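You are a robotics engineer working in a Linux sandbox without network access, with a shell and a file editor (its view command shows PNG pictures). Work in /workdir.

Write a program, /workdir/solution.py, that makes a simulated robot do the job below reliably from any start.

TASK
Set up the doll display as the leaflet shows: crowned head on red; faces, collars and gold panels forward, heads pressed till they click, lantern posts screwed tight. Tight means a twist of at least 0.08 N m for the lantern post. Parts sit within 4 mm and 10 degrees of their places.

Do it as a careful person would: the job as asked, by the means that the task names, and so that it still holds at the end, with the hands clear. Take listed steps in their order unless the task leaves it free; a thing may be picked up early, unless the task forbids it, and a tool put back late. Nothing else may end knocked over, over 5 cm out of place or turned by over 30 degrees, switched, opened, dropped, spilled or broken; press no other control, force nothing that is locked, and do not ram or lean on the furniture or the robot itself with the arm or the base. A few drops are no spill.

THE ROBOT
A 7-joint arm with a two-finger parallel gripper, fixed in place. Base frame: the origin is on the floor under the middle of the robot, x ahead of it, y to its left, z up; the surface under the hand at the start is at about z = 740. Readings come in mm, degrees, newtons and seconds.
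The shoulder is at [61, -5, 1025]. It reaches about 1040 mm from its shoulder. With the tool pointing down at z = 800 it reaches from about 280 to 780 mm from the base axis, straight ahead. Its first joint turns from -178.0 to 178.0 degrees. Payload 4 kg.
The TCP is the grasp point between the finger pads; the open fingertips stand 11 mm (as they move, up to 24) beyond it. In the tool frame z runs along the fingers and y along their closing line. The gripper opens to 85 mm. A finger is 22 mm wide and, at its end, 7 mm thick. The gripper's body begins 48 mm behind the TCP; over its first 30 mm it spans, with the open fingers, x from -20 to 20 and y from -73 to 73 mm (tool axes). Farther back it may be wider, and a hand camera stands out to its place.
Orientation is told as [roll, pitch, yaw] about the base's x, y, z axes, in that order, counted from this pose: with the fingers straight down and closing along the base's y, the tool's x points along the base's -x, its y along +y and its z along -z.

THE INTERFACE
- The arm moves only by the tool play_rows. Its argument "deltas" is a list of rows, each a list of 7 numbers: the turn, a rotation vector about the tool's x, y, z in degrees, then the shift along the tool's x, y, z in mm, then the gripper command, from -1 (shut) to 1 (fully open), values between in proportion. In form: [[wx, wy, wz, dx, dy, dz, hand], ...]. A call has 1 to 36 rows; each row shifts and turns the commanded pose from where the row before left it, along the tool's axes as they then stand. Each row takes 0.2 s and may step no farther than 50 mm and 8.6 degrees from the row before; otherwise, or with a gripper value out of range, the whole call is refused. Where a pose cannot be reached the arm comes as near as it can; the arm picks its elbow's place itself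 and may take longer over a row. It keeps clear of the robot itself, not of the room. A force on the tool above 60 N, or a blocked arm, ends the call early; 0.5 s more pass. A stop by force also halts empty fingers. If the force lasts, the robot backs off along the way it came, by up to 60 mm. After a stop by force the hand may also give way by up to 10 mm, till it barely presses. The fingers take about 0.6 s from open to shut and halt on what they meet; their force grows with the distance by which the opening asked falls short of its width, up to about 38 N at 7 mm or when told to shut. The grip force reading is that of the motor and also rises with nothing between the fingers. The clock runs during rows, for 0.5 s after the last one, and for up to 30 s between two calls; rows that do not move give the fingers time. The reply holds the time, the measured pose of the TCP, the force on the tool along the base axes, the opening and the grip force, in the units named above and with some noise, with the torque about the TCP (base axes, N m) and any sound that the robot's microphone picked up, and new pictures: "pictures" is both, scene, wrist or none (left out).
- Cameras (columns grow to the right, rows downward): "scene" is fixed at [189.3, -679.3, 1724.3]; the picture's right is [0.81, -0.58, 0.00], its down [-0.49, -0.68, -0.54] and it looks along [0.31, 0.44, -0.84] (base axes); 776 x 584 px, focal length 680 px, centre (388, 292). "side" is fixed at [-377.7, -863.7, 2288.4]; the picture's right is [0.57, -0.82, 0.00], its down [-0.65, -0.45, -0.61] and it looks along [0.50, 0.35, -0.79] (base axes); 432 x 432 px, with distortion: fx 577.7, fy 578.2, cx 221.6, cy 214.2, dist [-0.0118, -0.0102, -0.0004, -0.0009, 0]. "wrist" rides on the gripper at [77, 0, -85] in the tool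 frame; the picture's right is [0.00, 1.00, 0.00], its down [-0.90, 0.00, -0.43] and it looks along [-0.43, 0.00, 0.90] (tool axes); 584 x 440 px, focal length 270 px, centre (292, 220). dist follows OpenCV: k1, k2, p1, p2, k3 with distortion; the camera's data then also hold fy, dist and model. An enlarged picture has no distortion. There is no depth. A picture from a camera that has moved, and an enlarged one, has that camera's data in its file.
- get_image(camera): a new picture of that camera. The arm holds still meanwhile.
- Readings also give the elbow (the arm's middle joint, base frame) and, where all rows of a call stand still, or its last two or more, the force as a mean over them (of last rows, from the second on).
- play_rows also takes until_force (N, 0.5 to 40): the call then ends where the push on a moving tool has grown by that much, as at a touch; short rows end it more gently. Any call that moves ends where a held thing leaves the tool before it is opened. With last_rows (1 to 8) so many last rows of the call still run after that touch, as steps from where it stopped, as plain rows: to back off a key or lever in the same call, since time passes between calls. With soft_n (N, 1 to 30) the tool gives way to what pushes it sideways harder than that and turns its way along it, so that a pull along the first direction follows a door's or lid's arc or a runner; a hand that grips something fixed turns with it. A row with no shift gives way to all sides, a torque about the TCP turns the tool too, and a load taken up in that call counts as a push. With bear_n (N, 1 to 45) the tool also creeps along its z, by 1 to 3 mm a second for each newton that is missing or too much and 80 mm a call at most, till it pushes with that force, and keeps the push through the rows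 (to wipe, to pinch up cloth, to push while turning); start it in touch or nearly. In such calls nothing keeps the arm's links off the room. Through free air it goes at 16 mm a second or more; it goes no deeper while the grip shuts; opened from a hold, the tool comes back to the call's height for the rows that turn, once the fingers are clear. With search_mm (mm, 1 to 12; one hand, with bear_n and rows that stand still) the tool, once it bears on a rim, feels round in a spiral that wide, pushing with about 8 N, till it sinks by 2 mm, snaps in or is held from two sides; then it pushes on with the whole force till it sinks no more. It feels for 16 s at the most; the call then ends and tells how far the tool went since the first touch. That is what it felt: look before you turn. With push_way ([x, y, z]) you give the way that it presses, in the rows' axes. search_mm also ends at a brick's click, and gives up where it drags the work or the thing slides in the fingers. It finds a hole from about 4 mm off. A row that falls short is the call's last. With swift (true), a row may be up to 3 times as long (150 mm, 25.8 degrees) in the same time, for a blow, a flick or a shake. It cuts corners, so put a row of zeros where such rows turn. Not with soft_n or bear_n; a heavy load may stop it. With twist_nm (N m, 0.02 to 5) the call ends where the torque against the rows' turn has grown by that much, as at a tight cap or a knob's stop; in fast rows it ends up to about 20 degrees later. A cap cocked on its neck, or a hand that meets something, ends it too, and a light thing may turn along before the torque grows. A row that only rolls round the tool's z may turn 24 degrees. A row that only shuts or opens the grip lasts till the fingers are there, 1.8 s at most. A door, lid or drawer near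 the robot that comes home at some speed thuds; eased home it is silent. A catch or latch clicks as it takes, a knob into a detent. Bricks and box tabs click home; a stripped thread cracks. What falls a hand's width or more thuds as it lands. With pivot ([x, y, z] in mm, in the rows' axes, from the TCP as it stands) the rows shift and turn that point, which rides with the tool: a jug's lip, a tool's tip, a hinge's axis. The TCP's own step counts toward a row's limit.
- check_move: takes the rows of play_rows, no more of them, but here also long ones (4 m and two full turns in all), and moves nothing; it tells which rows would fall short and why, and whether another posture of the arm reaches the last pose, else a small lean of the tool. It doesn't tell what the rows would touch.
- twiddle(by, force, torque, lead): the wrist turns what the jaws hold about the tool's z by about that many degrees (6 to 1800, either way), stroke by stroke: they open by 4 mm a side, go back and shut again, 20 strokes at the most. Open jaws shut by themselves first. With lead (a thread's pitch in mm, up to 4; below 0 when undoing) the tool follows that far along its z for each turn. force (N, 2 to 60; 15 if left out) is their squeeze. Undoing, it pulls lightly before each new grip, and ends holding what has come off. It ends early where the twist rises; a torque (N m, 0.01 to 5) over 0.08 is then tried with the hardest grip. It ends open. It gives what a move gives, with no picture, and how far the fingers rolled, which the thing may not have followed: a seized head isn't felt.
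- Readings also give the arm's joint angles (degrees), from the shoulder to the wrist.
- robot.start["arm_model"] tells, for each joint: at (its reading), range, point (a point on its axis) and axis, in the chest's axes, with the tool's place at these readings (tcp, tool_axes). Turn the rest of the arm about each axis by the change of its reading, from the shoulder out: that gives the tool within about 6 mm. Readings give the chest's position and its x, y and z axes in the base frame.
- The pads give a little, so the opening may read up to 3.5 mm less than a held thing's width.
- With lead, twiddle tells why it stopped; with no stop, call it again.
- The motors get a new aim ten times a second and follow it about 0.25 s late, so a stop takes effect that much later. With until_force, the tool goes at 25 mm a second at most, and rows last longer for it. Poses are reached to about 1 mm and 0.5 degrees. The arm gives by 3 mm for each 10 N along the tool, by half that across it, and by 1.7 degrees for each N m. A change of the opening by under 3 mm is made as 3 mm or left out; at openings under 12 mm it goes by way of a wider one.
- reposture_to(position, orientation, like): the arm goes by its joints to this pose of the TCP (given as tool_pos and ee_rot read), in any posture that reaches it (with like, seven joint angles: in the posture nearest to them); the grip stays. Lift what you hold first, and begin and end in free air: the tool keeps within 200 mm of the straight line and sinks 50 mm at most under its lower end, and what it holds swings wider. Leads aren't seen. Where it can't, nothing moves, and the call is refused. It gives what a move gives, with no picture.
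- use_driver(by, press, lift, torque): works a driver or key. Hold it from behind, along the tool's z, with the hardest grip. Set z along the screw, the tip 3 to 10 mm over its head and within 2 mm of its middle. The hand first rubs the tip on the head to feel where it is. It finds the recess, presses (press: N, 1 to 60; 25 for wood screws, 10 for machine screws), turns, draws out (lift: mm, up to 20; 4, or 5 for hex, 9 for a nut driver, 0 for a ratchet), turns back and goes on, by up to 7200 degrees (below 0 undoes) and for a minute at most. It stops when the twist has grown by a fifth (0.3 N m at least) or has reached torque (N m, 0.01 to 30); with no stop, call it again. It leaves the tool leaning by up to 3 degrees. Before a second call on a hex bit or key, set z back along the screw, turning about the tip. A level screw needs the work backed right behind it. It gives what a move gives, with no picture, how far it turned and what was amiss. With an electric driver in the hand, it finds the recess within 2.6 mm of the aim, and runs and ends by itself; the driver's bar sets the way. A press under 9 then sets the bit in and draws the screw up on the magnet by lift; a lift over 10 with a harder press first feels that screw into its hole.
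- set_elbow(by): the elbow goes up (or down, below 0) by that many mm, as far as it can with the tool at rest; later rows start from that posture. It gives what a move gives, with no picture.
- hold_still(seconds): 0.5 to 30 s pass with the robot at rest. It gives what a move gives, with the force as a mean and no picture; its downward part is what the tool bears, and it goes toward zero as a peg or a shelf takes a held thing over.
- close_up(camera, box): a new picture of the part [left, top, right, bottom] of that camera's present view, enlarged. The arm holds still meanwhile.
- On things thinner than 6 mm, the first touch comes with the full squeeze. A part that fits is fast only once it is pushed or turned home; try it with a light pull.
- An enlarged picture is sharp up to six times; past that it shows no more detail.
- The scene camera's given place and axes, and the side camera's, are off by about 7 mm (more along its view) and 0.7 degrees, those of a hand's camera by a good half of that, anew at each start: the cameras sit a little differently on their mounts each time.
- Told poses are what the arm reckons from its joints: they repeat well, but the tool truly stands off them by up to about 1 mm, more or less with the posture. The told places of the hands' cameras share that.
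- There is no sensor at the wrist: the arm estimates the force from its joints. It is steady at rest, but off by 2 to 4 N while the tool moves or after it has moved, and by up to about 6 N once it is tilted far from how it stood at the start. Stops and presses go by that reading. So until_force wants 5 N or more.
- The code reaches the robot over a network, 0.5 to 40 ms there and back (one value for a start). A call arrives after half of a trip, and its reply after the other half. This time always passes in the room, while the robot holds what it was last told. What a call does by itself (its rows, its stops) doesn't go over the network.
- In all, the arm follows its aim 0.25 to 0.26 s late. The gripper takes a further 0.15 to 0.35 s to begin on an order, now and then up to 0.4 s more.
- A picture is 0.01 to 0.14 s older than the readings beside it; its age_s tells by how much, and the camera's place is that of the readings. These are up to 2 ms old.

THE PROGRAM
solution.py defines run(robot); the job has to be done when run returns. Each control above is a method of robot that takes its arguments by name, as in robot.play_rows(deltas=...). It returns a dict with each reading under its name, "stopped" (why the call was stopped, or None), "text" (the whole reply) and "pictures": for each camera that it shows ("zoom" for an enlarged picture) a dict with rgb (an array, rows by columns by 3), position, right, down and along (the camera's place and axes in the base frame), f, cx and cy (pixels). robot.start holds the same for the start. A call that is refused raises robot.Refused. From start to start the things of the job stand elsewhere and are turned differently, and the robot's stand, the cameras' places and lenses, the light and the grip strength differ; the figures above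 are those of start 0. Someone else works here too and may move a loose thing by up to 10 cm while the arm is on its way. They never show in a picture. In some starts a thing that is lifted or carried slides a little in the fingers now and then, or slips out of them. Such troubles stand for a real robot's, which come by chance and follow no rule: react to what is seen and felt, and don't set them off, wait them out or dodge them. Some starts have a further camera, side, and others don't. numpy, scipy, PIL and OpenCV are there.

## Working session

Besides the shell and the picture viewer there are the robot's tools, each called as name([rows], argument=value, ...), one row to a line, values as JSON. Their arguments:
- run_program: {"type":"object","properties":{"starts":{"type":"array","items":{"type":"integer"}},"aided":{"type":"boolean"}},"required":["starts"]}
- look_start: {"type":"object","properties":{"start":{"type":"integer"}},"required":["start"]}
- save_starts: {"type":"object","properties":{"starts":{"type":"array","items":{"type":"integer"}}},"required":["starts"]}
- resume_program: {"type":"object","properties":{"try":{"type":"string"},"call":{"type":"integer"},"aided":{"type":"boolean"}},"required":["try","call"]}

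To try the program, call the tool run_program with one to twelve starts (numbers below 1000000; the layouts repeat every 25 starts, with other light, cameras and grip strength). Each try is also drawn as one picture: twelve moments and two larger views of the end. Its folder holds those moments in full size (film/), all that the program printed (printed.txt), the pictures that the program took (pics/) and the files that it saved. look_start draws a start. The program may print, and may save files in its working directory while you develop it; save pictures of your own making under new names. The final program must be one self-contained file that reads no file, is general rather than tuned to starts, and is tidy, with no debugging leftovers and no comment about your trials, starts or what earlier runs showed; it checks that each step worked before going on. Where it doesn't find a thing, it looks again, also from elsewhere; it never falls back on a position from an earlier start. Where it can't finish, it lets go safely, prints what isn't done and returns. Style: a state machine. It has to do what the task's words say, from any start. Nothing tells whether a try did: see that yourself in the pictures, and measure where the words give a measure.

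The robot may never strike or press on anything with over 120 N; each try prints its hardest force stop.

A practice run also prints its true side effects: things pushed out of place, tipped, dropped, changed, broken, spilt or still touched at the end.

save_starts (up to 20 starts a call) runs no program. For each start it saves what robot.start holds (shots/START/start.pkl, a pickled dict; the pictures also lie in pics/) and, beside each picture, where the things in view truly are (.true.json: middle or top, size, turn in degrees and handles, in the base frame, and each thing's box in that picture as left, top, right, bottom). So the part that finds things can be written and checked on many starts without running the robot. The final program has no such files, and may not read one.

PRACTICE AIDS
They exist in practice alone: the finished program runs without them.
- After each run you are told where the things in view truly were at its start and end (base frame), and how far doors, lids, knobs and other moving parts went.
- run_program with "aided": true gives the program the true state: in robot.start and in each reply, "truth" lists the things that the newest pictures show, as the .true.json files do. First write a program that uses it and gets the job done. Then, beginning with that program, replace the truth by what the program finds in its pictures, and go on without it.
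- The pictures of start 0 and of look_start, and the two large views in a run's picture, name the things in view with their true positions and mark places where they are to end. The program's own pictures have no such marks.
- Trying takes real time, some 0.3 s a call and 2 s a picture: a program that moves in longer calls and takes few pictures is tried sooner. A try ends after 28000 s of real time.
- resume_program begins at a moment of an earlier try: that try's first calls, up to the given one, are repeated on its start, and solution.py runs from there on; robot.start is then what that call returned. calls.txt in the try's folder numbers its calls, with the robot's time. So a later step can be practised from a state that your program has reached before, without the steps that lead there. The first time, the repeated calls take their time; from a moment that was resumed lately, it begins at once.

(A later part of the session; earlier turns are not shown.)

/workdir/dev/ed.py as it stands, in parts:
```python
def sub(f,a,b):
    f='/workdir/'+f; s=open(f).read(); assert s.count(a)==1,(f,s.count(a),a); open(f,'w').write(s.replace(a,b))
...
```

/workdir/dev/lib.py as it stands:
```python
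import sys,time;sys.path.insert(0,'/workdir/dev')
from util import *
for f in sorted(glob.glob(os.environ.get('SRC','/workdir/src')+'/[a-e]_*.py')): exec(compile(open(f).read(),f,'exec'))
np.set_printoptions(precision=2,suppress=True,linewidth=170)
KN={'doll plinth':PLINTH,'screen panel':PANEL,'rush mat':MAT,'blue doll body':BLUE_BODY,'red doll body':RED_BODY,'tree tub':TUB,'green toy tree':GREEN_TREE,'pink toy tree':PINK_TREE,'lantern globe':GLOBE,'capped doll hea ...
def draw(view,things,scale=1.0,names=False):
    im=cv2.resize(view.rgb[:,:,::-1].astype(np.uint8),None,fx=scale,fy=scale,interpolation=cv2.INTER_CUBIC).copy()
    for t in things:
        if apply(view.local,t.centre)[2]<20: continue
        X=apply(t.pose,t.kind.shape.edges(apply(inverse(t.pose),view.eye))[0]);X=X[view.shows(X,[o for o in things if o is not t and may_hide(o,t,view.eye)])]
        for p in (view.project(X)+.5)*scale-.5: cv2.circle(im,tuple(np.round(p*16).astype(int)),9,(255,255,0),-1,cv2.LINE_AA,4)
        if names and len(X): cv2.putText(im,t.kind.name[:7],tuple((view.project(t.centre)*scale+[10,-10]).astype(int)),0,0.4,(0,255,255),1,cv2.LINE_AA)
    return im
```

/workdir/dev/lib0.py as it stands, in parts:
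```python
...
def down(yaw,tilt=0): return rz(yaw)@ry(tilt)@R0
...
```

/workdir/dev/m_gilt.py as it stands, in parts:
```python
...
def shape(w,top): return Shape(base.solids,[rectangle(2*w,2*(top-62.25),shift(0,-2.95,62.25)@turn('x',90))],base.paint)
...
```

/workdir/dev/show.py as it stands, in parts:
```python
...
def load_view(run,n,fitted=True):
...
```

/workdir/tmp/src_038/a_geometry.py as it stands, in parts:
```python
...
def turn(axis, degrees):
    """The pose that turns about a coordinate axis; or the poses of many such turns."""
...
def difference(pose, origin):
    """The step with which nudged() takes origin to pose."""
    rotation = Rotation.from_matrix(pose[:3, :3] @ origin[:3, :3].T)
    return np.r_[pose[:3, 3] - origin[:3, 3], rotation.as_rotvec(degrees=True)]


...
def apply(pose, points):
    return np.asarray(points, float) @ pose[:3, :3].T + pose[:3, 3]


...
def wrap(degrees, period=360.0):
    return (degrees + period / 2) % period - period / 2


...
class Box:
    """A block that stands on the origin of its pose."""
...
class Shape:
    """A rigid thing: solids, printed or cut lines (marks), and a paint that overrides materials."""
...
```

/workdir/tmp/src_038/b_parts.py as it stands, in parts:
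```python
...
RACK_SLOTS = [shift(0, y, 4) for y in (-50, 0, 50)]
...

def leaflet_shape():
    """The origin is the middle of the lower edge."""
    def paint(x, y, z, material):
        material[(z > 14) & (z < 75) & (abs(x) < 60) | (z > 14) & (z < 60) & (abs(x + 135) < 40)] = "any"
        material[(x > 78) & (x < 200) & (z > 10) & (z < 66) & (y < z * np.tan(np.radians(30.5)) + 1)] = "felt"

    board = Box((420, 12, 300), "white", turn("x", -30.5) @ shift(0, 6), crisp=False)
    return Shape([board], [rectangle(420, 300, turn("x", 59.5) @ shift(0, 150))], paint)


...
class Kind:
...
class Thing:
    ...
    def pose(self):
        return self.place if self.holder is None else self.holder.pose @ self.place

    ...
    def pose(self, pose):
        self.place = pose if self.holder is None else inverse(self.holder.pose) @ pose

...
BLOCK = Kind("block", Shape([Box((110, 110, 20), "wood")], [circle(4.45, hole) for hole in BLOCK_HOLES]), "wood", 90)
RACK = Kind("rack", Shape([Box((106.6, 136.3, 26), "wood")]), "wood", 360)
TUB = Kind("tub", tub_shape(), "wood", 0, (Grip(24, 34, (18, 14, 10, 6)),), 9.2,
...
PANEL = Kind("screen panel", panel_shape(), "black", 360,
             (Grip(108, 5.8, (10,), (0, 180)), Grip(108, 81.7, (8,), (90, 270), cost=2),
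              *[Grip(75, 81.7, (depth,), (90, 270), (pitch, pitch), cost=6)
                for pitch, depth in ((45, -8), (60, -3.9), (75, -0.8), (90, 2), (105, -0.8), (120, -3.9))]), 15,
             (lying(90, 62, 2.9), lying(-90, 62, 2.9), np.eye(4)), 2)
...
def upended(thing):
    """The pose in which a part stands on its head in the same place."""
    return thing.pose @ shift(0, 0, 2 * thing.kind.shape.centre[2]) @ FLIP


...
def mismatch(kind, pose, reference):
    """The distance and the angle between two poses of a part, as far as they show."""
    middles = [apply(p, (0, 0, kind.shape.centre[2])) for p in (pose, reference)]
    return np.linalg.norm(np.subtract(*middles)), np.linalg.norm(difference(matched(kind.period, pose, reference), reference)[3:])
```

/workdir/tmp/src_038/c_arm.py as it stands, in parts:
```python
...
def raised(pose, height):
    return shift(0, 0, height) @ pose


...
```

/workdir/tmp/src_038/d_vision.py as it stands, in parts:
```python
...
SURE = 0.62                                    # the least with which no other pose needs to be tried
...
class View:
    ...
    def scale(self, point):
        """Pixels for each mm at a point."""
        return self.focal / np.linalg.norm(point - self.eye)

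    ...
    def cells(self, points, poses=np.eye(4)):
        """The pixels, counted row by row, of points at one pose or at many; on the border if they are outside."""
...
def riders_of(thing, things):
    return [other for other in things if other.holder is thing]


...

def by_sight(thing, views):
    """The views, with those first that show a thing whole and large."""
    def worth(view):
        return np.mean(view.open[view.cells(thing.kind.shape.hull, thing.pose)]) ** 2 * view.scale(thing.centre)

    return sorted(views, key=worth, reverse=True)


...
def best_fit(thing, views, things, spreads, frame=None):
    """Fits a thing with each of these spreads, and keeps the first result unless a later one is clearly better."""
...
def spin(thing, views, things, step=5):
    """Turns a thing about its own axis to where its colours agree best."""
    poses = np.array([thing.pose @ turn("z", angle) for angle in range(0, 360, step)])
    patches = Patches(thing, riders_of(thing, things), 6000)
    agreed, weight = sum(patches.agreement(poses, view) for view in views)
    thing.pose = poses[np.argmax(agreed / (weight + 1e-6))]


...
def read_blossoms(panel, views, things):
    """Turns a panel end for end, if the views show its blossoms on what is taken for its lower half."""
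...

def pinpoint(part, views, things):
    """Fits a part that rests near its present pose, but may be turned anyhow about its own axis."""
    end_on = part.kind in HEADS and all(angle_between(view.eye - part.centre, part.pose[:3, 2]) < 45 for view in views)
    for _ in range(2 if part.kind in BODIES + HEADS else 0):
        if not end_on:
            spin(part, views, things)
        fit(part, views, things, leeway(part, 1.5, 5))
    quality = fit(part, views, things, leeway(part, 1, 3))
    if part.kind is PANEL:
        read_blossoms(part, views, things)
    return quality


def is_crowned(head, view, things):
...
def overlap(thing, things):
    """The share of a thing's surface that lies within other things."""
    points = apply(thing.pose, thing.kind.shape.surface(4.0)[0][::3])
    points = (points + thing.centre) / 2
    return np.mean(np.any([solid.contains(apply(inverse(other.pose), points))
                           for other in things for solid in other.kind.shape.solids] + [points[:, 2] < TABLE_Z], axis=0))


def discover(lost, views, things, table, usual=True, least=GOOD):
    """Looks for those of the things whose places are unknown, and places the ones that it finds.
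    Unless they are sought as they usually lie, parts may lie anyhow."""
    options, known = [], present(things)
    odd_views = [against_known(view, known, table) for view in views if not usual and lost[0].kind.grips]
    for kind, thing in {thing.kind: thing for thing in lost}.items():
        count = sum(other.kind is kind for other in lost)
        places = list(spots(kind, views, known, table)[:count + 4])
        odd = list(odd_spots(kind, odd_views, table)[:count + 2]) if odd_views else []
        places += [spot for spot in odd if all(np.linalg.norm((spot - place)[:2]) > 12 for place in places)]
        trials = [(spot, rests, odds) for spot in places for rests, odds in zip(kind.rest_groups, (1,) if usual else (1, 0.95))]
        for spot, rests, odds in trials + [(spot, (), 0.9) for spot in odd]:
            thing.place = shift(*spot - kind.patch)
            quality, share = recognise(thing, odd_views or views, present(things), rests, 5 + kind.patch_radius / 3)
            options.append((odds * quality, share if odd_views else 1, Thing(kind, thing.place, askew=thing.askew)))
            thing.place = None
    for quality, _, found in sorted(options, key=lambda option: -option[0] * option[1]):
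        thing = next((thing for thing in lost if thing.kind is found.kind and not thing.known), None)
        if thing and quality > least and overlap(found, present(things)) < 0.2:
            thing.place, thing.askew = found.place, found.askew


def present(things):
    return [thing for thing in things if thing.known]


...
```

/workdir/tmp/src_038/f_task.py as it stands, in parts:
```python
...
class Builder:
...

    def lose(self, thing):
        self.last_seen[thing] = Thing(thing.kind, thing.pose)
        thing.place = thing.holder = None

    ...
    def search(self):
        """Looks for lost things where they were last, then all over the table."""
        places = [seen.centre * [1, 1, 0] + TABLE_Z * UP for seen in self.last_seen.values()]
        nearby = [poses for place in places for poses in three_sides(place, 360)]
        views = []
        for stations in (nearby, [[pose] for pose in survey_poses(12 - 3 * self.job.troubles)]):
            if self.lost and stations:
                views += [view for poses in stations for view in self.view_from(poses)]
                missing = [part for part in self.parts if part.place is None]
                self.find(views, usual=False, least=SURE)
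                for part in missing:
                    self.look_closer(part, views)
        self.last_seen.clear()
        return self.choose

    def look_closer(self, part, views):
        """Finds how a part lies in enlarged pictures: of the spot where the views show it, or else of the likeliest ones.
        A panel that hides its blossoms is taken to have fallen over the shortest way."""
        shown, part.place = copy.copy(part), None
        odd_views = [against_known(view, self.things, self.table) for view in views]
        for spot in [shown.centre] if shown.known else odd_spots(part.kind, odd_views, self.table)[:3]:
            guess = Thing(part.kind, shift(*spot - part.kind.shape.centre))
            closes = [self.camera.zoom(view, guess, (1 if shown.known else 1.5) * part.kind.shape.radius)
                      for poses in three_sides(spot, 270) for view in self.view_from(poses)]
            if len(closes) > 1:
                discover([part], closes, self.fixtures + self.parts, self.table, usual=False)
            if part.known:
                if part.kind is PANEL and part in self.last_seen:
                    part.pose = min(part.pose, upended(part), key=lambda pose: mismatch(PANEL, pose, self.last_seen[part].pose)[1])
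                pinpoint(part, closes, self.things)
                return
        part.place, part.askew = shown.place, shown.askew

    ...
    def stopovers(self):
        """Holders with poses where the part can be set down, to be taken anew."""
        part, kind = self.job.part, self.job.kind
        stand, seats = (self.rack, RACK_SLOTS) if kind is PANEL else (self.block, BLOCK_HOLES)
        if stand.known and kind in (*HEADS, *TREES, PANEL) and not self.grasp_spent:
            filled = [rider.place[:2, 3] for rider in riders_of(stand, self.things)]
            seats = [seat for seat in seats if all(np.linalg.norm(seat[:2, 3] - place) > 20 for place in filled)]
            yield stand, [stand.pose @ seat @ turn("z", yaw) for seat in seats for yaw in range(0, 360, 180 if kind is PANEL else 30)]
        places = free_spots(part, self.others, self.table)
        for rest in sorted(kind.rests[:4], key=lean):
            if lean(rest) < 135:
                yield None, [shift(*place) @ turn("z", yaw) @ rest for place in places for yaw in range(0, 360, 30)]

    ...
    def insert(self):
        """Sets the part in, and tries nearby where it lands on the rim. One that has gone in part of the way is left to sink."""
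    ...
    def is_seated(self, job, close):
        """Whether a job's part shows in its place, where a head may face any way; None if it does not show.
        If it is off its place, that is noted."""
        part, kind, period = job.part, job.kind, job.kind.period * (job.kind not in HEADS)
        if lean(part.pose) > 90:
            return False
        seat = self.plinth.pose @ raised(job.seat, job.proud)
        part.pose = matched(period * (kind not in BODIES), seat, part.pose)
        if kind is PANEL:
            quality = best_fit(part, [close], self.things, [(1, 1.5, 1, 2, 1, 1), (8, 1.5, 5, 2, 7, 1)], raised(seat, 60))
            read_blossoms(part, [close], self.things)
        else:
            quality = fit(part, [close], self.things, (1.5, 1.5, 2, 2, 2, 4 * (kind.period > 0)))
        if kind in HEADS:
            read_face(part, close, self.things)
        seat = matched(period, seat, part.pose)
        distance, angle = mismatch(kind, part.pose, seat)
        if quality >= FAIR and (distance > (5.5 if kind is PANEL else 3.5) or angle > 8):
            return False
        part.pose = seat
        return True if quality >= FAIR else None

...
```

View /tmp/s.png

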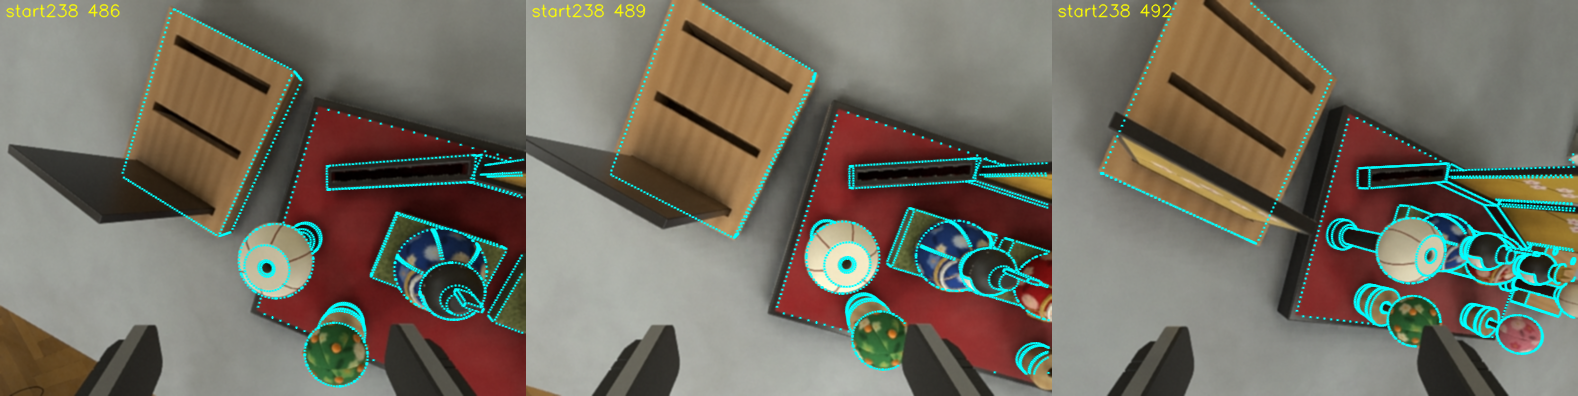

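```bash
cd /workdir; sed -n 400,470p runs/038_start238/log.txt | cut -c1-200; cat dev/show.py; cat dev/dry.py
```

```text
 467   762 == approach screen panel
 470   774   best_fit rack q=0.72 view [470] moved [-0.   0.1  0.   0.  -0.   0.2]
 471   774   pinpoint screen panel q=0.81 view [471] moved [-0.5 -0.4  0.   0.  -0.  -0.7]
 471   774 == grip screen panel
 473   775     play_ 9.0  F [0.5, -0.1, 0.2] Tz -0.15 gap 27.3 q3 -27.0   
 474   777     play_   F [0.5, -0.1, 0.3] Tz -0.15 gap 6.1 q3 -27.0   
 475   778     play_   F [-0.9, 2.0, 0.0] Tz -0.3 gap 0.0 q3 -27.6   stopped in row 3: the held thing left the tool; th
 475   780   !! Trouble('it slipped out of the fingers') 
 475   780 == recover screen panel
 476   780     play_   F [-0.9, 1.9, -0.1] Tz -0.3 gap 10.7 q3 -27.6   
 476   780 == search screen panel
 478   783     play_   F [1.2, 2.4, 1.3] Tz -0.05 gap 85.3 q3 -29.8   
 492   799   found screen panel [580.8 402.  802.3] lean 0  [486, 489, 492]
 492   799   pinpoint screen panel q=0.61 view [486, 489, 492] moved [-0.  0.  0. -0.  0.  0.]
 492   799   lost [] askew [] cpu 6.8 mount [-1.4  1.3 -4.8  0.3 -0.2  0.2]
 492   799 == choose 
 492   799 == plan screen panel
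 492   799   plan plinth w 5.8 gaps (27.8, 27.8) cost 0.2 tilt 0 0 cpu 0.0
 492   799 == approach screen panel
 494   806     set_e   F [0.0, 1.0, 1.6] Tz -0.16 gap 27.5 q3 -8.0 [35 56 -8 41  7 84 64]  
 495   808 == search screen panel
 497   811     play_   F [-0.5, 1.2, -1.8] Tz -0.28 gap 85.3 q3 -7.4   
 511   825   found screen panel [580.1 392.9 802.3] lean 0  [505, 508, 511]
 511   825   pinpoint screen panel q=0.56 view [505, 508, 511] moved [ 0.1 -0.1 -0.  -0.   0.   0.1]
 511   825   lost [] askew [] cpu 6.0 mount [-1.4  1.3 -4.8  0.3 -0.2  0.2]
 511   825 == choose 
 511   825 == plan screen panel
 511   825   plan plinth w 5.8 gaps (27.8, 27.8) cost 0.3 tilt 0 0 cpu 0.0
 511   825 == approach screen panel
 513   832   best_fit screen panel q=0.13 view [513] moved [-0.3 -0.  -0.  -0.   0.   0.8]
 514   832   pinpoint screen panel q=0.18 view [514] moved [-0.2 -0.1  0.   0.  -0.   0.5]
 514   832   pinpoint screen panel q=0.18 view [514] moved [-0.1 -0.  -0.  -0.   0.   0.2]
 514   832   pinpoint screen panel q=0.13 view [514] moved [ 0.6  0.2 -0.   0.  -0.   5.4]
 514   832 == search screen panel
 516   835     play_   F [1.8, 2.8, 1.1] Tz -0.15 gap 85.3 q3 -13.2   
 530   849   found screen panel [580.6 392.6 802.2] lean 0  [524, 527, 530]
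 530   849   pinpoint screen panel q=0.67 view [524, 527, 530] moved [ 0.1 -0.  -0.  -0.   0.   0.1]
 530   849   lost [] askew [] cpu 6.2 mount [-1.4  1.3 -4.8  0.3 -0.2  0.2]
 530   849 == choose 
 530   849 == plan screen panel
 530   849   plan plinth w 5.8 gaps (27.8, 27.8) cost 0.2 tilt 0 0 cpu 0.0
 530   849 == approach screen panel
 532   856   best_fit screen panel q=0.11 view [532] moved [-0.2 -0.1  0.  -0.   0.  -0.2]
 533   856   pinpoint screen panel q=0.16 view [533] moved [-0.5 -0.2 -0.   0.  -0.   0.5]
 533   856   pinpoint screen panel q=0.15 view [533] moved [-0.1 -0.1  0.   0.  -0.   0.2]
 533   856   pinpoint screen panel q=0.15 view [533] moved [-0.2 -0.1  0.   0.  -0.   0.3]
 533   856 == search screen panel
 535   859     play_   F [0.3, 2.9, -0.4] Tz -0.25 gap 85.3 q3 -17.4   
 549   874   found screen panel [574.3 408.3 802.2] lean 0  [543, 546, 549]
 549   874   pinpoint screen panel q=0.58 view [543, 546, 549] moved [ 0.2 -0.  -0.  -0.   0.   0.5]
 549   874   lost [] askew [] cpu 6.4 mount [-1.4  1.3 -4.8  0.3 -0.2  0.2]
 549   874 == choose 
 549   874 == plan screen panel
 549   874   plan plinth w 5.8 gaps (27.8, 27.8) cost 0.2 tilt 0 0 cpu 0.0
 549   874 == approach screen panel
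 551   881   best_fit screen panel q=0.03 view [551] moved [-0.6  0.1 -0.  -0.  -0.  -0.5]
 552   881   pinpoint screen panel q=0.06 view [552] moved [ 0.3  0.1 -0.  -0.   0.   0.3]
 552   881   pinpoint screen panel q=0.06 view [552] moved [ 0.2  0.   0.  -0.   0.  -0.3]
 552   881   pinpoint screen panel q=0.08 view [552] moved [ 0.1  0.  -0.  -0.   0.  -0.1]
 552   881 == search screen panel
 554   884     play_   F [0.6, 1.6, 1.5] Tz -0.23 gap 85.3 q3 -22.0   
 568   900   found screen panel [593.9 290.  802.2] lean 0  [562, 565, 568]
 568   900   pinpoint screen panel q=0.51 view [562, 565, 568] moved [-0.   0.3  0.  -0.  -0.  -0.1]
 568   900   lost [] askew [] cpu 5.8 mount [-1.4  1.3 -4.8  0.3 -0.2  0.2]
 568   900 == choose 
 568   900 == plan screen panel
 568   900   plan plinth w 5.8 gaps (27.8, 27.8) cost 0.1 tilt 0 0 cpu 0.0
 568   900 == approach screen panel
 570   907   best_fit screen panel q=0.72 view [570] moved [-1.   0.8 -0.  -0.  -0.  -0.3]
 571   907   pinpoint screen panel q=0.77 view [571] moved [-0.2  0.2 -0.  -0.  -0.  -0.3]
 571   907 == grip screen panel
"""show.py RUN cols scale n1 n2 ... : views with the model drawn over them (fitted poses where recorded)"""
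from lib import *
KINDS={k.name:k for k in list(globals().values()) if isinstance(k,Kind)}
class FakeArm:
    def __init__(s,pose): s.pose=pose
def load_view(run,n,fitted=True):
    D=pickle.load(open('/workdir/runs/%s/v/%04d.pkl'%(run,n),'rb'));p=D['pic']
    v=View(dict(rgb=cv2.imdecode(p['jpg'],1),f=p['f'],cx=p['cx'],cy=p['cy']),D['pose'],D['gap'],D['mount']);v.set_tone(D['tone']);v.id=n;v.gap=D['gap']
    T=[Thing(KINDS[k],place) for k,place,h in D['world']];arm=FakeArm(D['pose'])
    for t,(k,place,h) in zip(T,D['world']): t.holder=None if h is None else arm if h=='arm' else T[h]
    v.fitted=[]
    f='/workdir/runs/%s/v/fits.pkl'%run
    if fitted and os.path.exists(f):
        for i,name,before,after in pickle.load(open(f,'rb')):
            if i==n:
                c=[t for t in T if t.known and t.kind.name==name]
                if c:
                    t=min(c,key=lambda t:np.linalg.norm(t.pose[:3,3]-before[:3,3]));t.pose=after;v.fitted.append(t)
    return v,T
def tile(ims,cols):
    h=max(i.shape[0] for i in ims);w=max(i.shape[1] for i in ims);rows=-(-len(ims)//cols)
    S=np.zeros((rows*h,cols*w,3),np.uint8)
    for k,i in enumerate(ims): S[k//cols*h:k//cols*h+i.shape[0],k%cols*w:k%cols*w+i.shape[1]]=i
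    return S
if __name__=='__main__':
    cols,scale=int(sys.argv[2]),float(sys.argv[3]);ims=[];run=sys.argv[1]
    for a in sys.argv[4:]:
        if '_start' in a: run=a;continue
        raw=a.endswith('r');n=int(a.rstrip('r'))
        v,T=load_view(run,n);im=draw(v,[] if raw else present(T),scale)
        cv2.putText(im,run[4:]+' '+str(n),(5,16),0,0.55,(0,255,255),1,cv2.LINE_AA);ims.append(im)
    cv2.imwrite('/tmp/s.png',tile(ims,cols))
"""dry.py [seed] layouts... : the state machine on a kinematic robot with perfect sight. seed>0 scatters the loose parts anew"""
import os;os.environ['OMP_NUM_THREADS']=os.environ['OPENBLAS_NUM_THREADS']='1'
import sys,glob,pickle,time,traceback
for f in sorted(glob.glob('/workdir/src/[a-f]_*.py')): exec(compile(open(f).read(),f,'exec'))
np.set_printoptions(precision=1,suppress=True,linewidth=170)
KINDS={k.name:k for k in list(globals().values()) if isinstance(k,Kind)}
WORLDS=pickle.load(open('/workdir/tmp/worlds.pkl','rb'));RNG=np.random.default_rng(0);VERBOSE=os.environ.get('V')
class Fake:
    class Refused(Exception): pass
    def __init__(s):
        s.T=tool_at((540,0,1110),180,20);s.gap=85;s.clock=0;s.rolled=0;s.least=(99,'');s.start=s.rep()
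    def rep(s,**k):
        return {'clock':s.clock,'tool_pos':list(s.T[:3,3]),'ee_rot':list(Rotation.from_matrix((s.T@FLIP)[:3,:3]).as_euler('xyz',degrees=True)),'contact_force':[0,0,0],'torque':[0,0,0.3*(s.gap<25 and s.rolled>2*1500)],'finger_gap':s.gap,'joint angles':list(np.insert(posture(s.T),2,0)),'stopped':None,**k}
    def play_rows(s,deltas,until_force=None,**k):
        b=s.b;s.clock+=.5;others=Obstacles([t for t in b.things if t is not b.job.part])
        for d in deltas:
            assert np.linalg.norm(d[3:6])<=50 and (np.linalg.norm(d[:3])<=8.6 or (np.abs(d[:2]).max()<1e-3 and abs(d[2])<=24)),d
            T=s.T@motion(np.r_[d[3:6],d[:3]]);q=posture(T);s.clock+=.2
            if q[2]<3 or q[2]>147 or q[4]>119 or abs(q[5])>180: return s.rep(**{'out of reach':1})
            if b.state=='slot_in' and until_force and not getattr(s,'dip',0)==b.job.states+1000*id(b.job): s.dip=b.job.states+1000*id(b.job);b.lean=round(lean(T@b.job.part.place))
            s.T=T;s.gap=(d[6]+1)*42.5
            if s.gap<1: s.gap=POST.grips[0].width if b.state=='screw' else b.transfer.grip.width
            s.rolled=(s.rolled+np.linalg.norm(d[:3]))*(b.state=='screw')
            s.least=min(s.least,(round(float(others.arm_room(T,s.gap)),1),b.state+' '+b.job.kind.name))
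            if until_force and b.holding and b.state!='put_down':
                h=(T@b.job.part.place)[2,3]-b.goal.pose[2,3]-b.job.kind.proud*(b.goal.holder is b.plinth and until_force<15)
                if h<0: s.T=raised(T,-h);return s.rep(stopped='force',heard='snap' if until_force>15 else None)
        return s.rep()
    def set_elbow(s,by): return s.rep()
    def reposture_to(s,position,orientation,like=None): s.T=shift(*position);s.T[:3,:3]=Rotation.from_euler('xyz',orientation,degrees=True).as_matrix()@FLIP[:3,:3];return s.rep()
def jiggle(t,s): t.pose=t.pose if t.holder is not None and not isinstance(t.holder,Arm) else nudged(t.pose,RNG.normal(size=6)*s)
def fit(*a,**k): return 0.8
def fit_held(part,*a): jiggle(part,[.4,.4,.4,.5,.5,.3]);return .8
Camera.wide=Camera.zoom=lambda *a:None
Builder.look_round=lambda s:None
Builder.refresh=lambda s,t,v:t and jiggle(t,[.3,.3,0,0,0,.1])
Builder.identify=lambda s,t,v:jiggle(t,[.5,.5,0,0,0,.3])
Builder.is_seated=lambda *a:True
def spin(*a): pass
_fv=front_views;FV=[]
def front_views(t,*a):
    r=_fv(t,*a);d=(inverse(t.pose)@r[0]@CAMERA)[:3,3]-t.kind.shape.centre;FV.append('%d@%d'%(angle_between(d,UP),bearing(*d[:2])));return r
def wrap_state(name):
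    f=getattr(Builder,name)
    def g(self):
        self.state=name
        try: r=f(self)
        except Exception as e:
            self.notes.append('!%s %s: %s'%(name,self.job.kind.name,e))
            if not isinstance(e,Trouble): traceback.print_exc()
            if not hasattr(self,'first'): self.first=1;pickle.dump((dump(self),name),open('/workdir/tmp/fail%d.pkl'%self.layout,'wb'))
            raise
        if name=='plan' and (self.goal is None or r==self.put_down): self.notes.append('put_down' if self.holding else 'pluck')
        elif name=='plan':
            tr=self.transfer;t=[round(180-lean(p@tr.grasp)) for p in (self.job.part.pose,tr.goal)]
            if VERBOSE: print(self.job.kind.name,self.goal.holder and self.goal.holder.kind.name,t,'cost %.1f'%tr.cost,tr.gaps)
        if name=='slot_in': self.notes.append('lean %d%s'%(self.lean,'w'*(self.transfer.grip.width>50)))
        if name=='release' and self.goal.holder is not self.plinth: self.notes.append('park %s %s'%(self.job.kind.name[-5:],self.goal.holder.kind.name if self.goal.holder else round(lean(self.goal.pose))))
        return r
    setattr(Builder,name,g)
for n in 'choose plan approach grip carry insert slot_in press release verify adjust_head put_down screw recover inspect give_up'.split(): wrap_state(n)
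def dump(b):
    T=b.fixtures+b.parts
    return dict(world=[(t.kind.name,t.pose) for t in T],part=b.job.part and T.index(b.job.part),seat=b.job.seat,aim=b.arm.aim,gap=b.arm.gap,table=b.table,holding=b.holding,transfer=b.transfer and (b.transfer.grasp,b.transfer.goal,b.transfer.gaps))
def build(i,seed=0):
    w,table,_=WORLDS[i];r=Fake();b=r.b=Builder(r);b.table,b.set_up,b.notes,b.layout=table,True,[],i;b.survey=b.choose;w=list(w);rng=np.random.default_rng(seed*100+i)
    for t in b.fixtures+b.parts:
        if t.kind is not PANEL: k=[n for n,_ in w].index(t.kind.name);t.place=w.pop(k)[1]
    b.jobs[-3:] = sorted(b.jobs[-3:], key=lambda job: job.seat[0, 3] * apply(inverse(b.plinth.pose), SHOULDER)[0])
    for t in b.parts if seed else ():
        if t.kind is not PANEL:
            P=t.place;others=KDTree(Obstacles([o for o in b.things if o is not t]).points[:,:2])
            for _ in range(30):
                t.place=nudged(P,[*rng.uniform(-60,60,2),0,0,0,rng.uniform(-180,180)]);pts=apply(t.place,t.kind.shape.hull)
                if others.query(Obstacles([t]).points[:,:2])[0].min()>15 and inset(table,t.centre)>40 and 270<np.linalg.norm((t.centre-SHOULDER)[:2])<800: break
            else: t.place=P
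    return b
if __name__=='__main__':
    seed=int(sys.argv[1]);print_=print
    for i in map(int,sys.argv[2:]):
        b=build(i,seed);t0=time.process_time();print=print_ if VERBOSE else lambda *a,**k:None
        b.run();print=print_;notes=[n if (c:=b.notes.count(n))==1 else '%s x%d'%(n,c) for n in dict.fromkeys(b.notes)]
        print(i,'ok' if all(j.done for j in b.jobs) else 'FAIL','sim %d cpu %d'%(b.arm.robot.clock,time.process_time()-t0),'least',*b.arm.robot.least,'|','; '.join(notes),'front',*FV,flush=True);FV.clear()
```

```bash
cd /workdir/dev; cat > t_rack.py <<'E'
from show import *
for ns in ((486,489,492),(478+2,),(603,606,609)):
    try: V=[load_view('038_start238',n,False) for n in ns]
    except Exception as e: print(e);continue
    T=V[-1][1];V=[v for v,_ in V];rack=T[1];known=[t for t in present(T) if t.kind is not PANEL or t.holder is T[0]]
    for seat in RACK_SLOTS:
        p=Thing(PANEL,seat,rack);q=best_fit(p,V,known,[(1,1.5,1,2,1,1),(8,1.5,5,2,7,1)],raised(rack.pose@seat,60));print(ns,seat[1,3],'q %.2f'%q,difference(p.place,seat))
# slots
v,T=load_view('038_start238',489,False);rack=T[1]
v2,T2=load_view('038_start238',609,False)
for v,rack in ((v,rack),(v2,T2[1])):
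  for y0 in (-50,0,50):
    ys=np.arange(-8,8.1,1.0);pts=apply(rack.pose,np.c_[0*ys,ys+y0,0*ys+26]);print(y0,(v.rgb.mean(axis=2).ravel()[v.cells(pts)]).astype(int))
    xs=np.r_[-47:-38,39:48.];pts=apply(rack.pose,np.c_[xs,0*xs+y0,0*xs+26]);print('   x',(v.rgb.mean(axis=2).ravel()[v.cells(pts)]).astype(int))
E
python t_rack.py; ls ../runs/038_start238/v | sed -n 1,400p | tr '\n' ' ' | grep -o "04[789][0-9].pkl\|06[01][0-9].pkl" | tr '\n' ' '
```

```text
(486, 489, 492) -50.0 q 0.78 [ 1.27 -0.04  4.47  0.71 -6.12 -0.59]
(486, 489, 492) 0.0 q 0.08 [-14.68  -0.15  -0.86   0.65   2.78  -0.51]
(486, 489, 492) 50.0 q 0.16 [ 1.8   1.16 -5.06  2.81  6.6  -0.41]
[Errno 2] No such file or directory: '/workdir/runs/038_start238/v/0480.pkl'
(603, 606, 609) -50.0 q 0.08 [13.71 -2.67 -4.93 -2.78  2.38  0.24]
(603, 606, 609) 0.0 q 0.07 [-13.48  -0.13   0.07   0.08   1.86   0.13]
(603, 606, 609) 50.0 q 0.17 [-3.27 -1.48 -2.78  0.28 10.64 -0.37]
-50 [47 47 47 47 46 46 45 42 39 37 36 40 50 52 56 64 67]
   x [ 62  61  60  57  56  55  52  52  51  43  36  40  78 109 128 129 129 130]
0 [113 114 115 115  88  34  15  14  14  14  22  69 112 114 111 111 112]
   x [122 120 118 111  77  34  32  31  27  13  13  14  44 111 120 119 120 120]
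50 [113 113 114 115 116  74  15  21  32  34  41  40  90 124 122 123 124]
   x [123 124 125 128 114  73  36  32  28  31  29  29  41  90 117 123 126 129]
-50 [136 136 136 106  30  12  13  13  11  41  77 140 138 138 138 137 137]
   x [134 135 135 135 134 133  95  16   3  25  28  33  37  40  57 120 135 137]
0 [126 126 127 126  65  23  27  30  34  40  57  89 127 122 122 123 122]
   x [125 123 121 120 119 119 101  31  28  31  38  37  40  40  54  90 110 116]
50 [113 113 113 114 110  42  26  30  33  43  49  58 114 119 112 112 112]
   x [121 121 121 122 124 125 125  58  27  30  30  29  35  40  41  67  97 117]
0470.pkl 0471.pkl 0479.pkl 0481.pkl 0483.pkl 0485.pkl 0486.pkl 0488.pkl 0489.pkl 0491.pkl 0492.pkl 0495.pkl 0498.pkl 0600.pkl 0602.pkl 0603.pkl 0605.pkl 0606.pkl 0608.pkl 0609.pkl 0613.pkl 0614.pkl 0616.pkl 0618.pkl 0492.pkl 0609.pkl 
```

```bash
cd /workdir; cat > /tmp/e.py <<'E'
import sys;sys.path.insert(0,'dev')
from ed import *
sub(B,'''def leaflet_shape():''','''def rack_shape():
    def paint(x, y, z, material):
        material[(z > 25.9) & (abs(x) < 42) & (abs(wrap(y, 50)) < 3.6)] = "black"

    return Shape([Box((106.6, 136.3, 26), "wood")], paint=paint)


def leaflet_shape():''')
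sub(B,'''Kind("rack", Shape([Box((106.6, 136.3, 26), "wood")]), "wood", 360)''','''Kind("rack", rack_shape(), "wood", 360)''')
sub(D,'''def by_sight(thing, views):
    """The views, with those first that show a thing whole and large."""
    def worth(view):
        return np.mean(view.open[view.cells(thing.kind.shape.hull, thing.pose)]) ** 2 * view.scale(thing.centre)

    return sorted(views, key=worth, reverse=True)
''','''def framed(thing, view):
    """The share of a thing's outline that lies within a view."""
    return np.mean(view.open[view.cells(thing.kind.shape.hull, thing.pose)])


def by_sight(thing, views):
    """The views, with those first that show a thing whole and large."""
    return sorted(views, key=lambda view: framed(thing, view) ** 2 * view.scale(thing.centre), reverse=True)
''')
sub(D,'''def pinpoint(part, views, things):''','''def fit_slotted(panel, views, things):
    """Fits a panel that stands in a slot, where it may be cocked or upside down."""
    quality = best_fit(panel, views, things, [(1, 1.5, 1, 2, 1, 1), (8, 1.5, 5, 2, 7, 1)], raised(panel.pose, 60))
    read_blossoms(panel, views, things)
    return quality


def pinpoint(part, views, things):''')
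sub(D,'''        if thing and quality > least and overlap(found, present(things)) < 0.2:
''','''        shown = usual or sum(framed(found, view) > 0.6 for view in views) >= 2
        if thing and shown and quality > least and overlap(found, present(things)) < 0.2:
''')
sub(F,'''            quality = best_fit(part, [close], self.things, [(1, 1.5, 1, 2, 1, 1), (8, 1.5, 5, 2, 7, 1)], raised(seat, 60))
            read_blossoms(part, [close], self.things)
''','''            quality = fit_slotted(part, [close], self.things)
''')
sub(F,'''                missing = [part for part in self.parts if part.place is None]
''','''                self.look_in_rack(views)
                missing = [part for part in self.parts if part.place is None]
''')
sub(F,'''    def look_closer(self, part, views):''','''    def look_in_rack(self, views):
        """Finds the lost panels that have dropped back into the rack."""
        for panel in [part for part in self.lost if part.kind is PANEL and self.rack.known]:
            guesses = [Thing(PANEL, seat, self.rack) for seat in self.empty_seats(self.rack, RACK_SLOTS, 180)]
            qualities = [fit_slotted(guess, views, self.things) for guess in guesses]
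            if max(qualities, default=0) > SURE:
                panel.holder, panel.place = self.rack, guesses[np.argmax(qualities)].place

    def look_closer(self, part, views):''')
sub(F,'''                if part.kind is PANEL and part in self.last_seen:
                    part.pose = min(part.pose, upended(part), key=lambda pose: mismatch(PANEL, pose, self.last_seen[part].pose)[1])
''','''                if part.kind is PANEL:
                    spin(part, closes, self.things, 180)
                    before = self.last_seen.get(part, part).pose
                    part.pose = min(part.pose, upended(part), key=lambda pose: mismatch(PANEL, pose, before)[1])
''')
sub(F,'''            filled = [rider.place[:2, 3] for rider in riders_of(stand, self.things)]
            seats = [seat for seat in seats if all(np.linalg.norm(seat[:2, 3] - place) > 20 for place in filled)]
            yield stand, [stand.pose @ seat @ turn("z", yaw) for seat in seats for yaw in range(0, 360, 180 if kind is PANEL else 30)]
''','''            yield stand, [stand.pose @ seat for seat in self.empty_seats(stand, seats, 180 if kind is PANEL else 30)]
''')
sub(F,'''    def lose(self, thing):''','''    def empty_seats(self, stand, seats, step):
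        """Those of a stand's seats that hold nothing, each turned in steps of so many degrees."""
        filled = [apply(rider.place, rider.kind.shape.centre) for rider in riders_of(stand, self.things)]
        seats = [seat for seat in seats if all(np.linalg.norm((seat[:3, 3] - place)[:2]) > 25 for place in filled)]
        return [seat @ turn("z", yaw) for seat in seats for yaw in range(0, 360, step)]

    def lose(self, thing):''')
E
python /tmp/e.py; grep -n "^class Shape" -A32 src/a_geometry.py | head -70; grep -n "^def wrap" -A4 src/a_geometry.py; cat dev/all.sh; cat dev/t_survey.py
```

```text
241:class Shape:
242-    """A rigid thing: solids, printed or cut lines (marks), and a paint that overrides materials."""
243-
244-    def __init__(self, solids, marks=(), paint=None):
245-        self.solids, self.marks, self.paint = solids, list(marks), paint
246-        self.sampled = {}
247-        points = self.surface(4.0)[0]
248-        self.bounds = np.array([points.min(axis=0), points.max(axis=0)])
249-        self.centre = self.bounds.mean(axis=0)
250-        self.radius = np.linalg.norm(points - self.centre, axis=1).max()
251-        self.hull = points[np.unique((points @ np.array(list(itertools.product(range(-2, 3), repeat=3))).T).argmax(axis=0))]
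252-
253-    def edges(self, eye):
254-        """The points and tangents of the edges that show from the eye."""
255-        lines = self.marks + [line for solid in self.solids if solid.crisp for line in solid.edges(eye)]
256-        points, tangents = (np.vstack(column) for column in zip(*lines))
257-        shown = ~hidden(self.solids, points, eye)
258-        return points[shown], tangents[shown]
259-
260-    def surface(self, spacing):
261-        """Points, normals, areas and materials of the outer surface."""
262-        if spacing not in self.sampled:
263-            patches = [solid.surface(spacing) for solid in self.solids]
264-            rows = np.vstack([patch[0] for patch in patches])
265-            materials = np.array(sum((patch[1] for patch in patches), []), object)
266-            outer = ~np.any([solid.contains(rows[:, :3] + 0.8 * rows[:, 3:6]) for solid in self.solids], axis=0)
267-            rows, materials = rows[outer], materials[outer]
268-            if self.paint:
269-                self.paint(*rows[:, :3].T, materials)
270-            self.sampled[spacing] = rows[:, :3], rows[:, 3:6], rows[:, 6], materials
271-        return self.sampled[spacing]
88:def wrap(degrees, period=360.0):
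89-    return (degrees + period / 2) % period - period / 2
90-
91-
92-# ---------------------------------------------------------------------------- solids
cd /workdir/dev; (python dry.py ${1:-0} $(seq 0 2 24) > /tmp/d0.txt 2>&1 & python dry.py ${1:-0} $(seq 1 2 23) > /tmp/d1.txt 2>&1; wait); cat /tmp/d0.txt /tmp/d1.txt | sort -n | cut -c1-220
"""t_survey.py RUN.. : redo the survey's finding of parts on recorded views, compare with the poses that the run later confirmed"""
import os;os.environ['OMP_NUM_THREADS']=os.environ['OPENBLAS_NUM_THREADS']='1'
from show import *
for run in sys.argv[1:]:
    d='/workdir/runs/%s/v/'%run;fs=sorted(os.listdir(d));first=min(int(f[5:9]) for f in fs if f.startswith('state'))
    S=pickle.load(open(d+'state%04d.pkl'%first,'rb'));V=[load_view(run,int(f[:4]),False)[0] for f in fs if f[:4].isdigit() and int(f[:4])<=min(first,36)]
    for v in V: v.set_mount(S['mount'])
    old=[Thing(KINDS[k],p) for k,p,h in S['world']];T=[Thing(t.kind) for t in old];T[0].place=old[0].place
    for t,o,(k,p,h) in zip(T,old,S['world']):
        if h is not None: t.holder,t.place,o.holder=T[h],p,old[h]
    t0=time.process_time();rank=lambda t:1 if not t.kind.grips else 2+(t.kind.colour=='black')
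    for _ in range(2):
        for o,g in itertools.groupby(sorted([t for t in T if t.place is None],key=rank),key=rank): discover(list(g),V,T,S['table'],True)
    bad=[]
    for t in T:
        if t.holder: continue
        if not t.known: bad.append('lost '+t.kind.name);continue
        m=min((mismatch(t.kind,t.pose,o.pose) for o in old if o.kind is t.kind and o.known),default=(99,99))
        if m[0]>3 or m[1]>20: bad.append('%s %.0f/%.0f'%(t.kind.name,*m))
    print(run,'cpu %.0f'%(time.process_time()-t0),bad,flush=True)
```

```bash
cd /workdir/dev; (python t_survey.py 038_start226 038_start228 038_start231 038_start234 038_start236 038_start238 > /tmp/a.txt 2>&1 & python t_survey.py 038_start239 038_start241 038_start243 038_start244 038_start245 038_start247 > /tmp/b.txt 2>&1; wait); cat /tmp/a.txt /tmp/b.txt; python t_odd.py 038_start238:486,489,492 038_start238:603,606,609
```

```text
038_start226 cpu 14 []
038_start228 cpu 16 []
038_start231 cpu 15 ['red body 3/3']
038_start234 cpu 17 ['capped head 1/33']
038_start236 cpu 16 []
038_start238 cpu 15 []
038_start239 cpu 14 []
038_start241 cpu 18 ['lost lantern post']
038_start243 cpu 16 []
038_start244 cpu 15 []
038_start245 cpu 15 []
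038_start247 cpu 16 ['lost leaflet']
   screen panel [576. 376. 754.] 1 q 0.46 sh 0.47 [586. 381. 802.] lean 0 ov 0.00
038_start238 [('screen panel', False)] cpu 4.6
   screen panel [ 756. -100.  750.] 1 q 0.50 sh 0.63 [742. -61. 802.] lean 0 ov 0.00
   screen panel [752. -92. 758.] 0 q 0.71 sh 0.47 [747. -88. 700.] lean 147 ov 1.00
038_start238 [('screen panel', False)] cpu 4.5Traceback (most recent call last):
  File "/workdir/dev/t_odd.py", line 27, in <module>
    cv2.imwrite('/tmp/s.png',tile(ims,6))
                             ~~~~^^^^^^^
  File "/workdir/dev/show.py", line 21, in tile
    h=max(i.shape[0] for i in ims);w=max(i.shape[1] for i in ims);rows=-(-len(ims)//cols)
ValueError: max() iterable argument is empty
```

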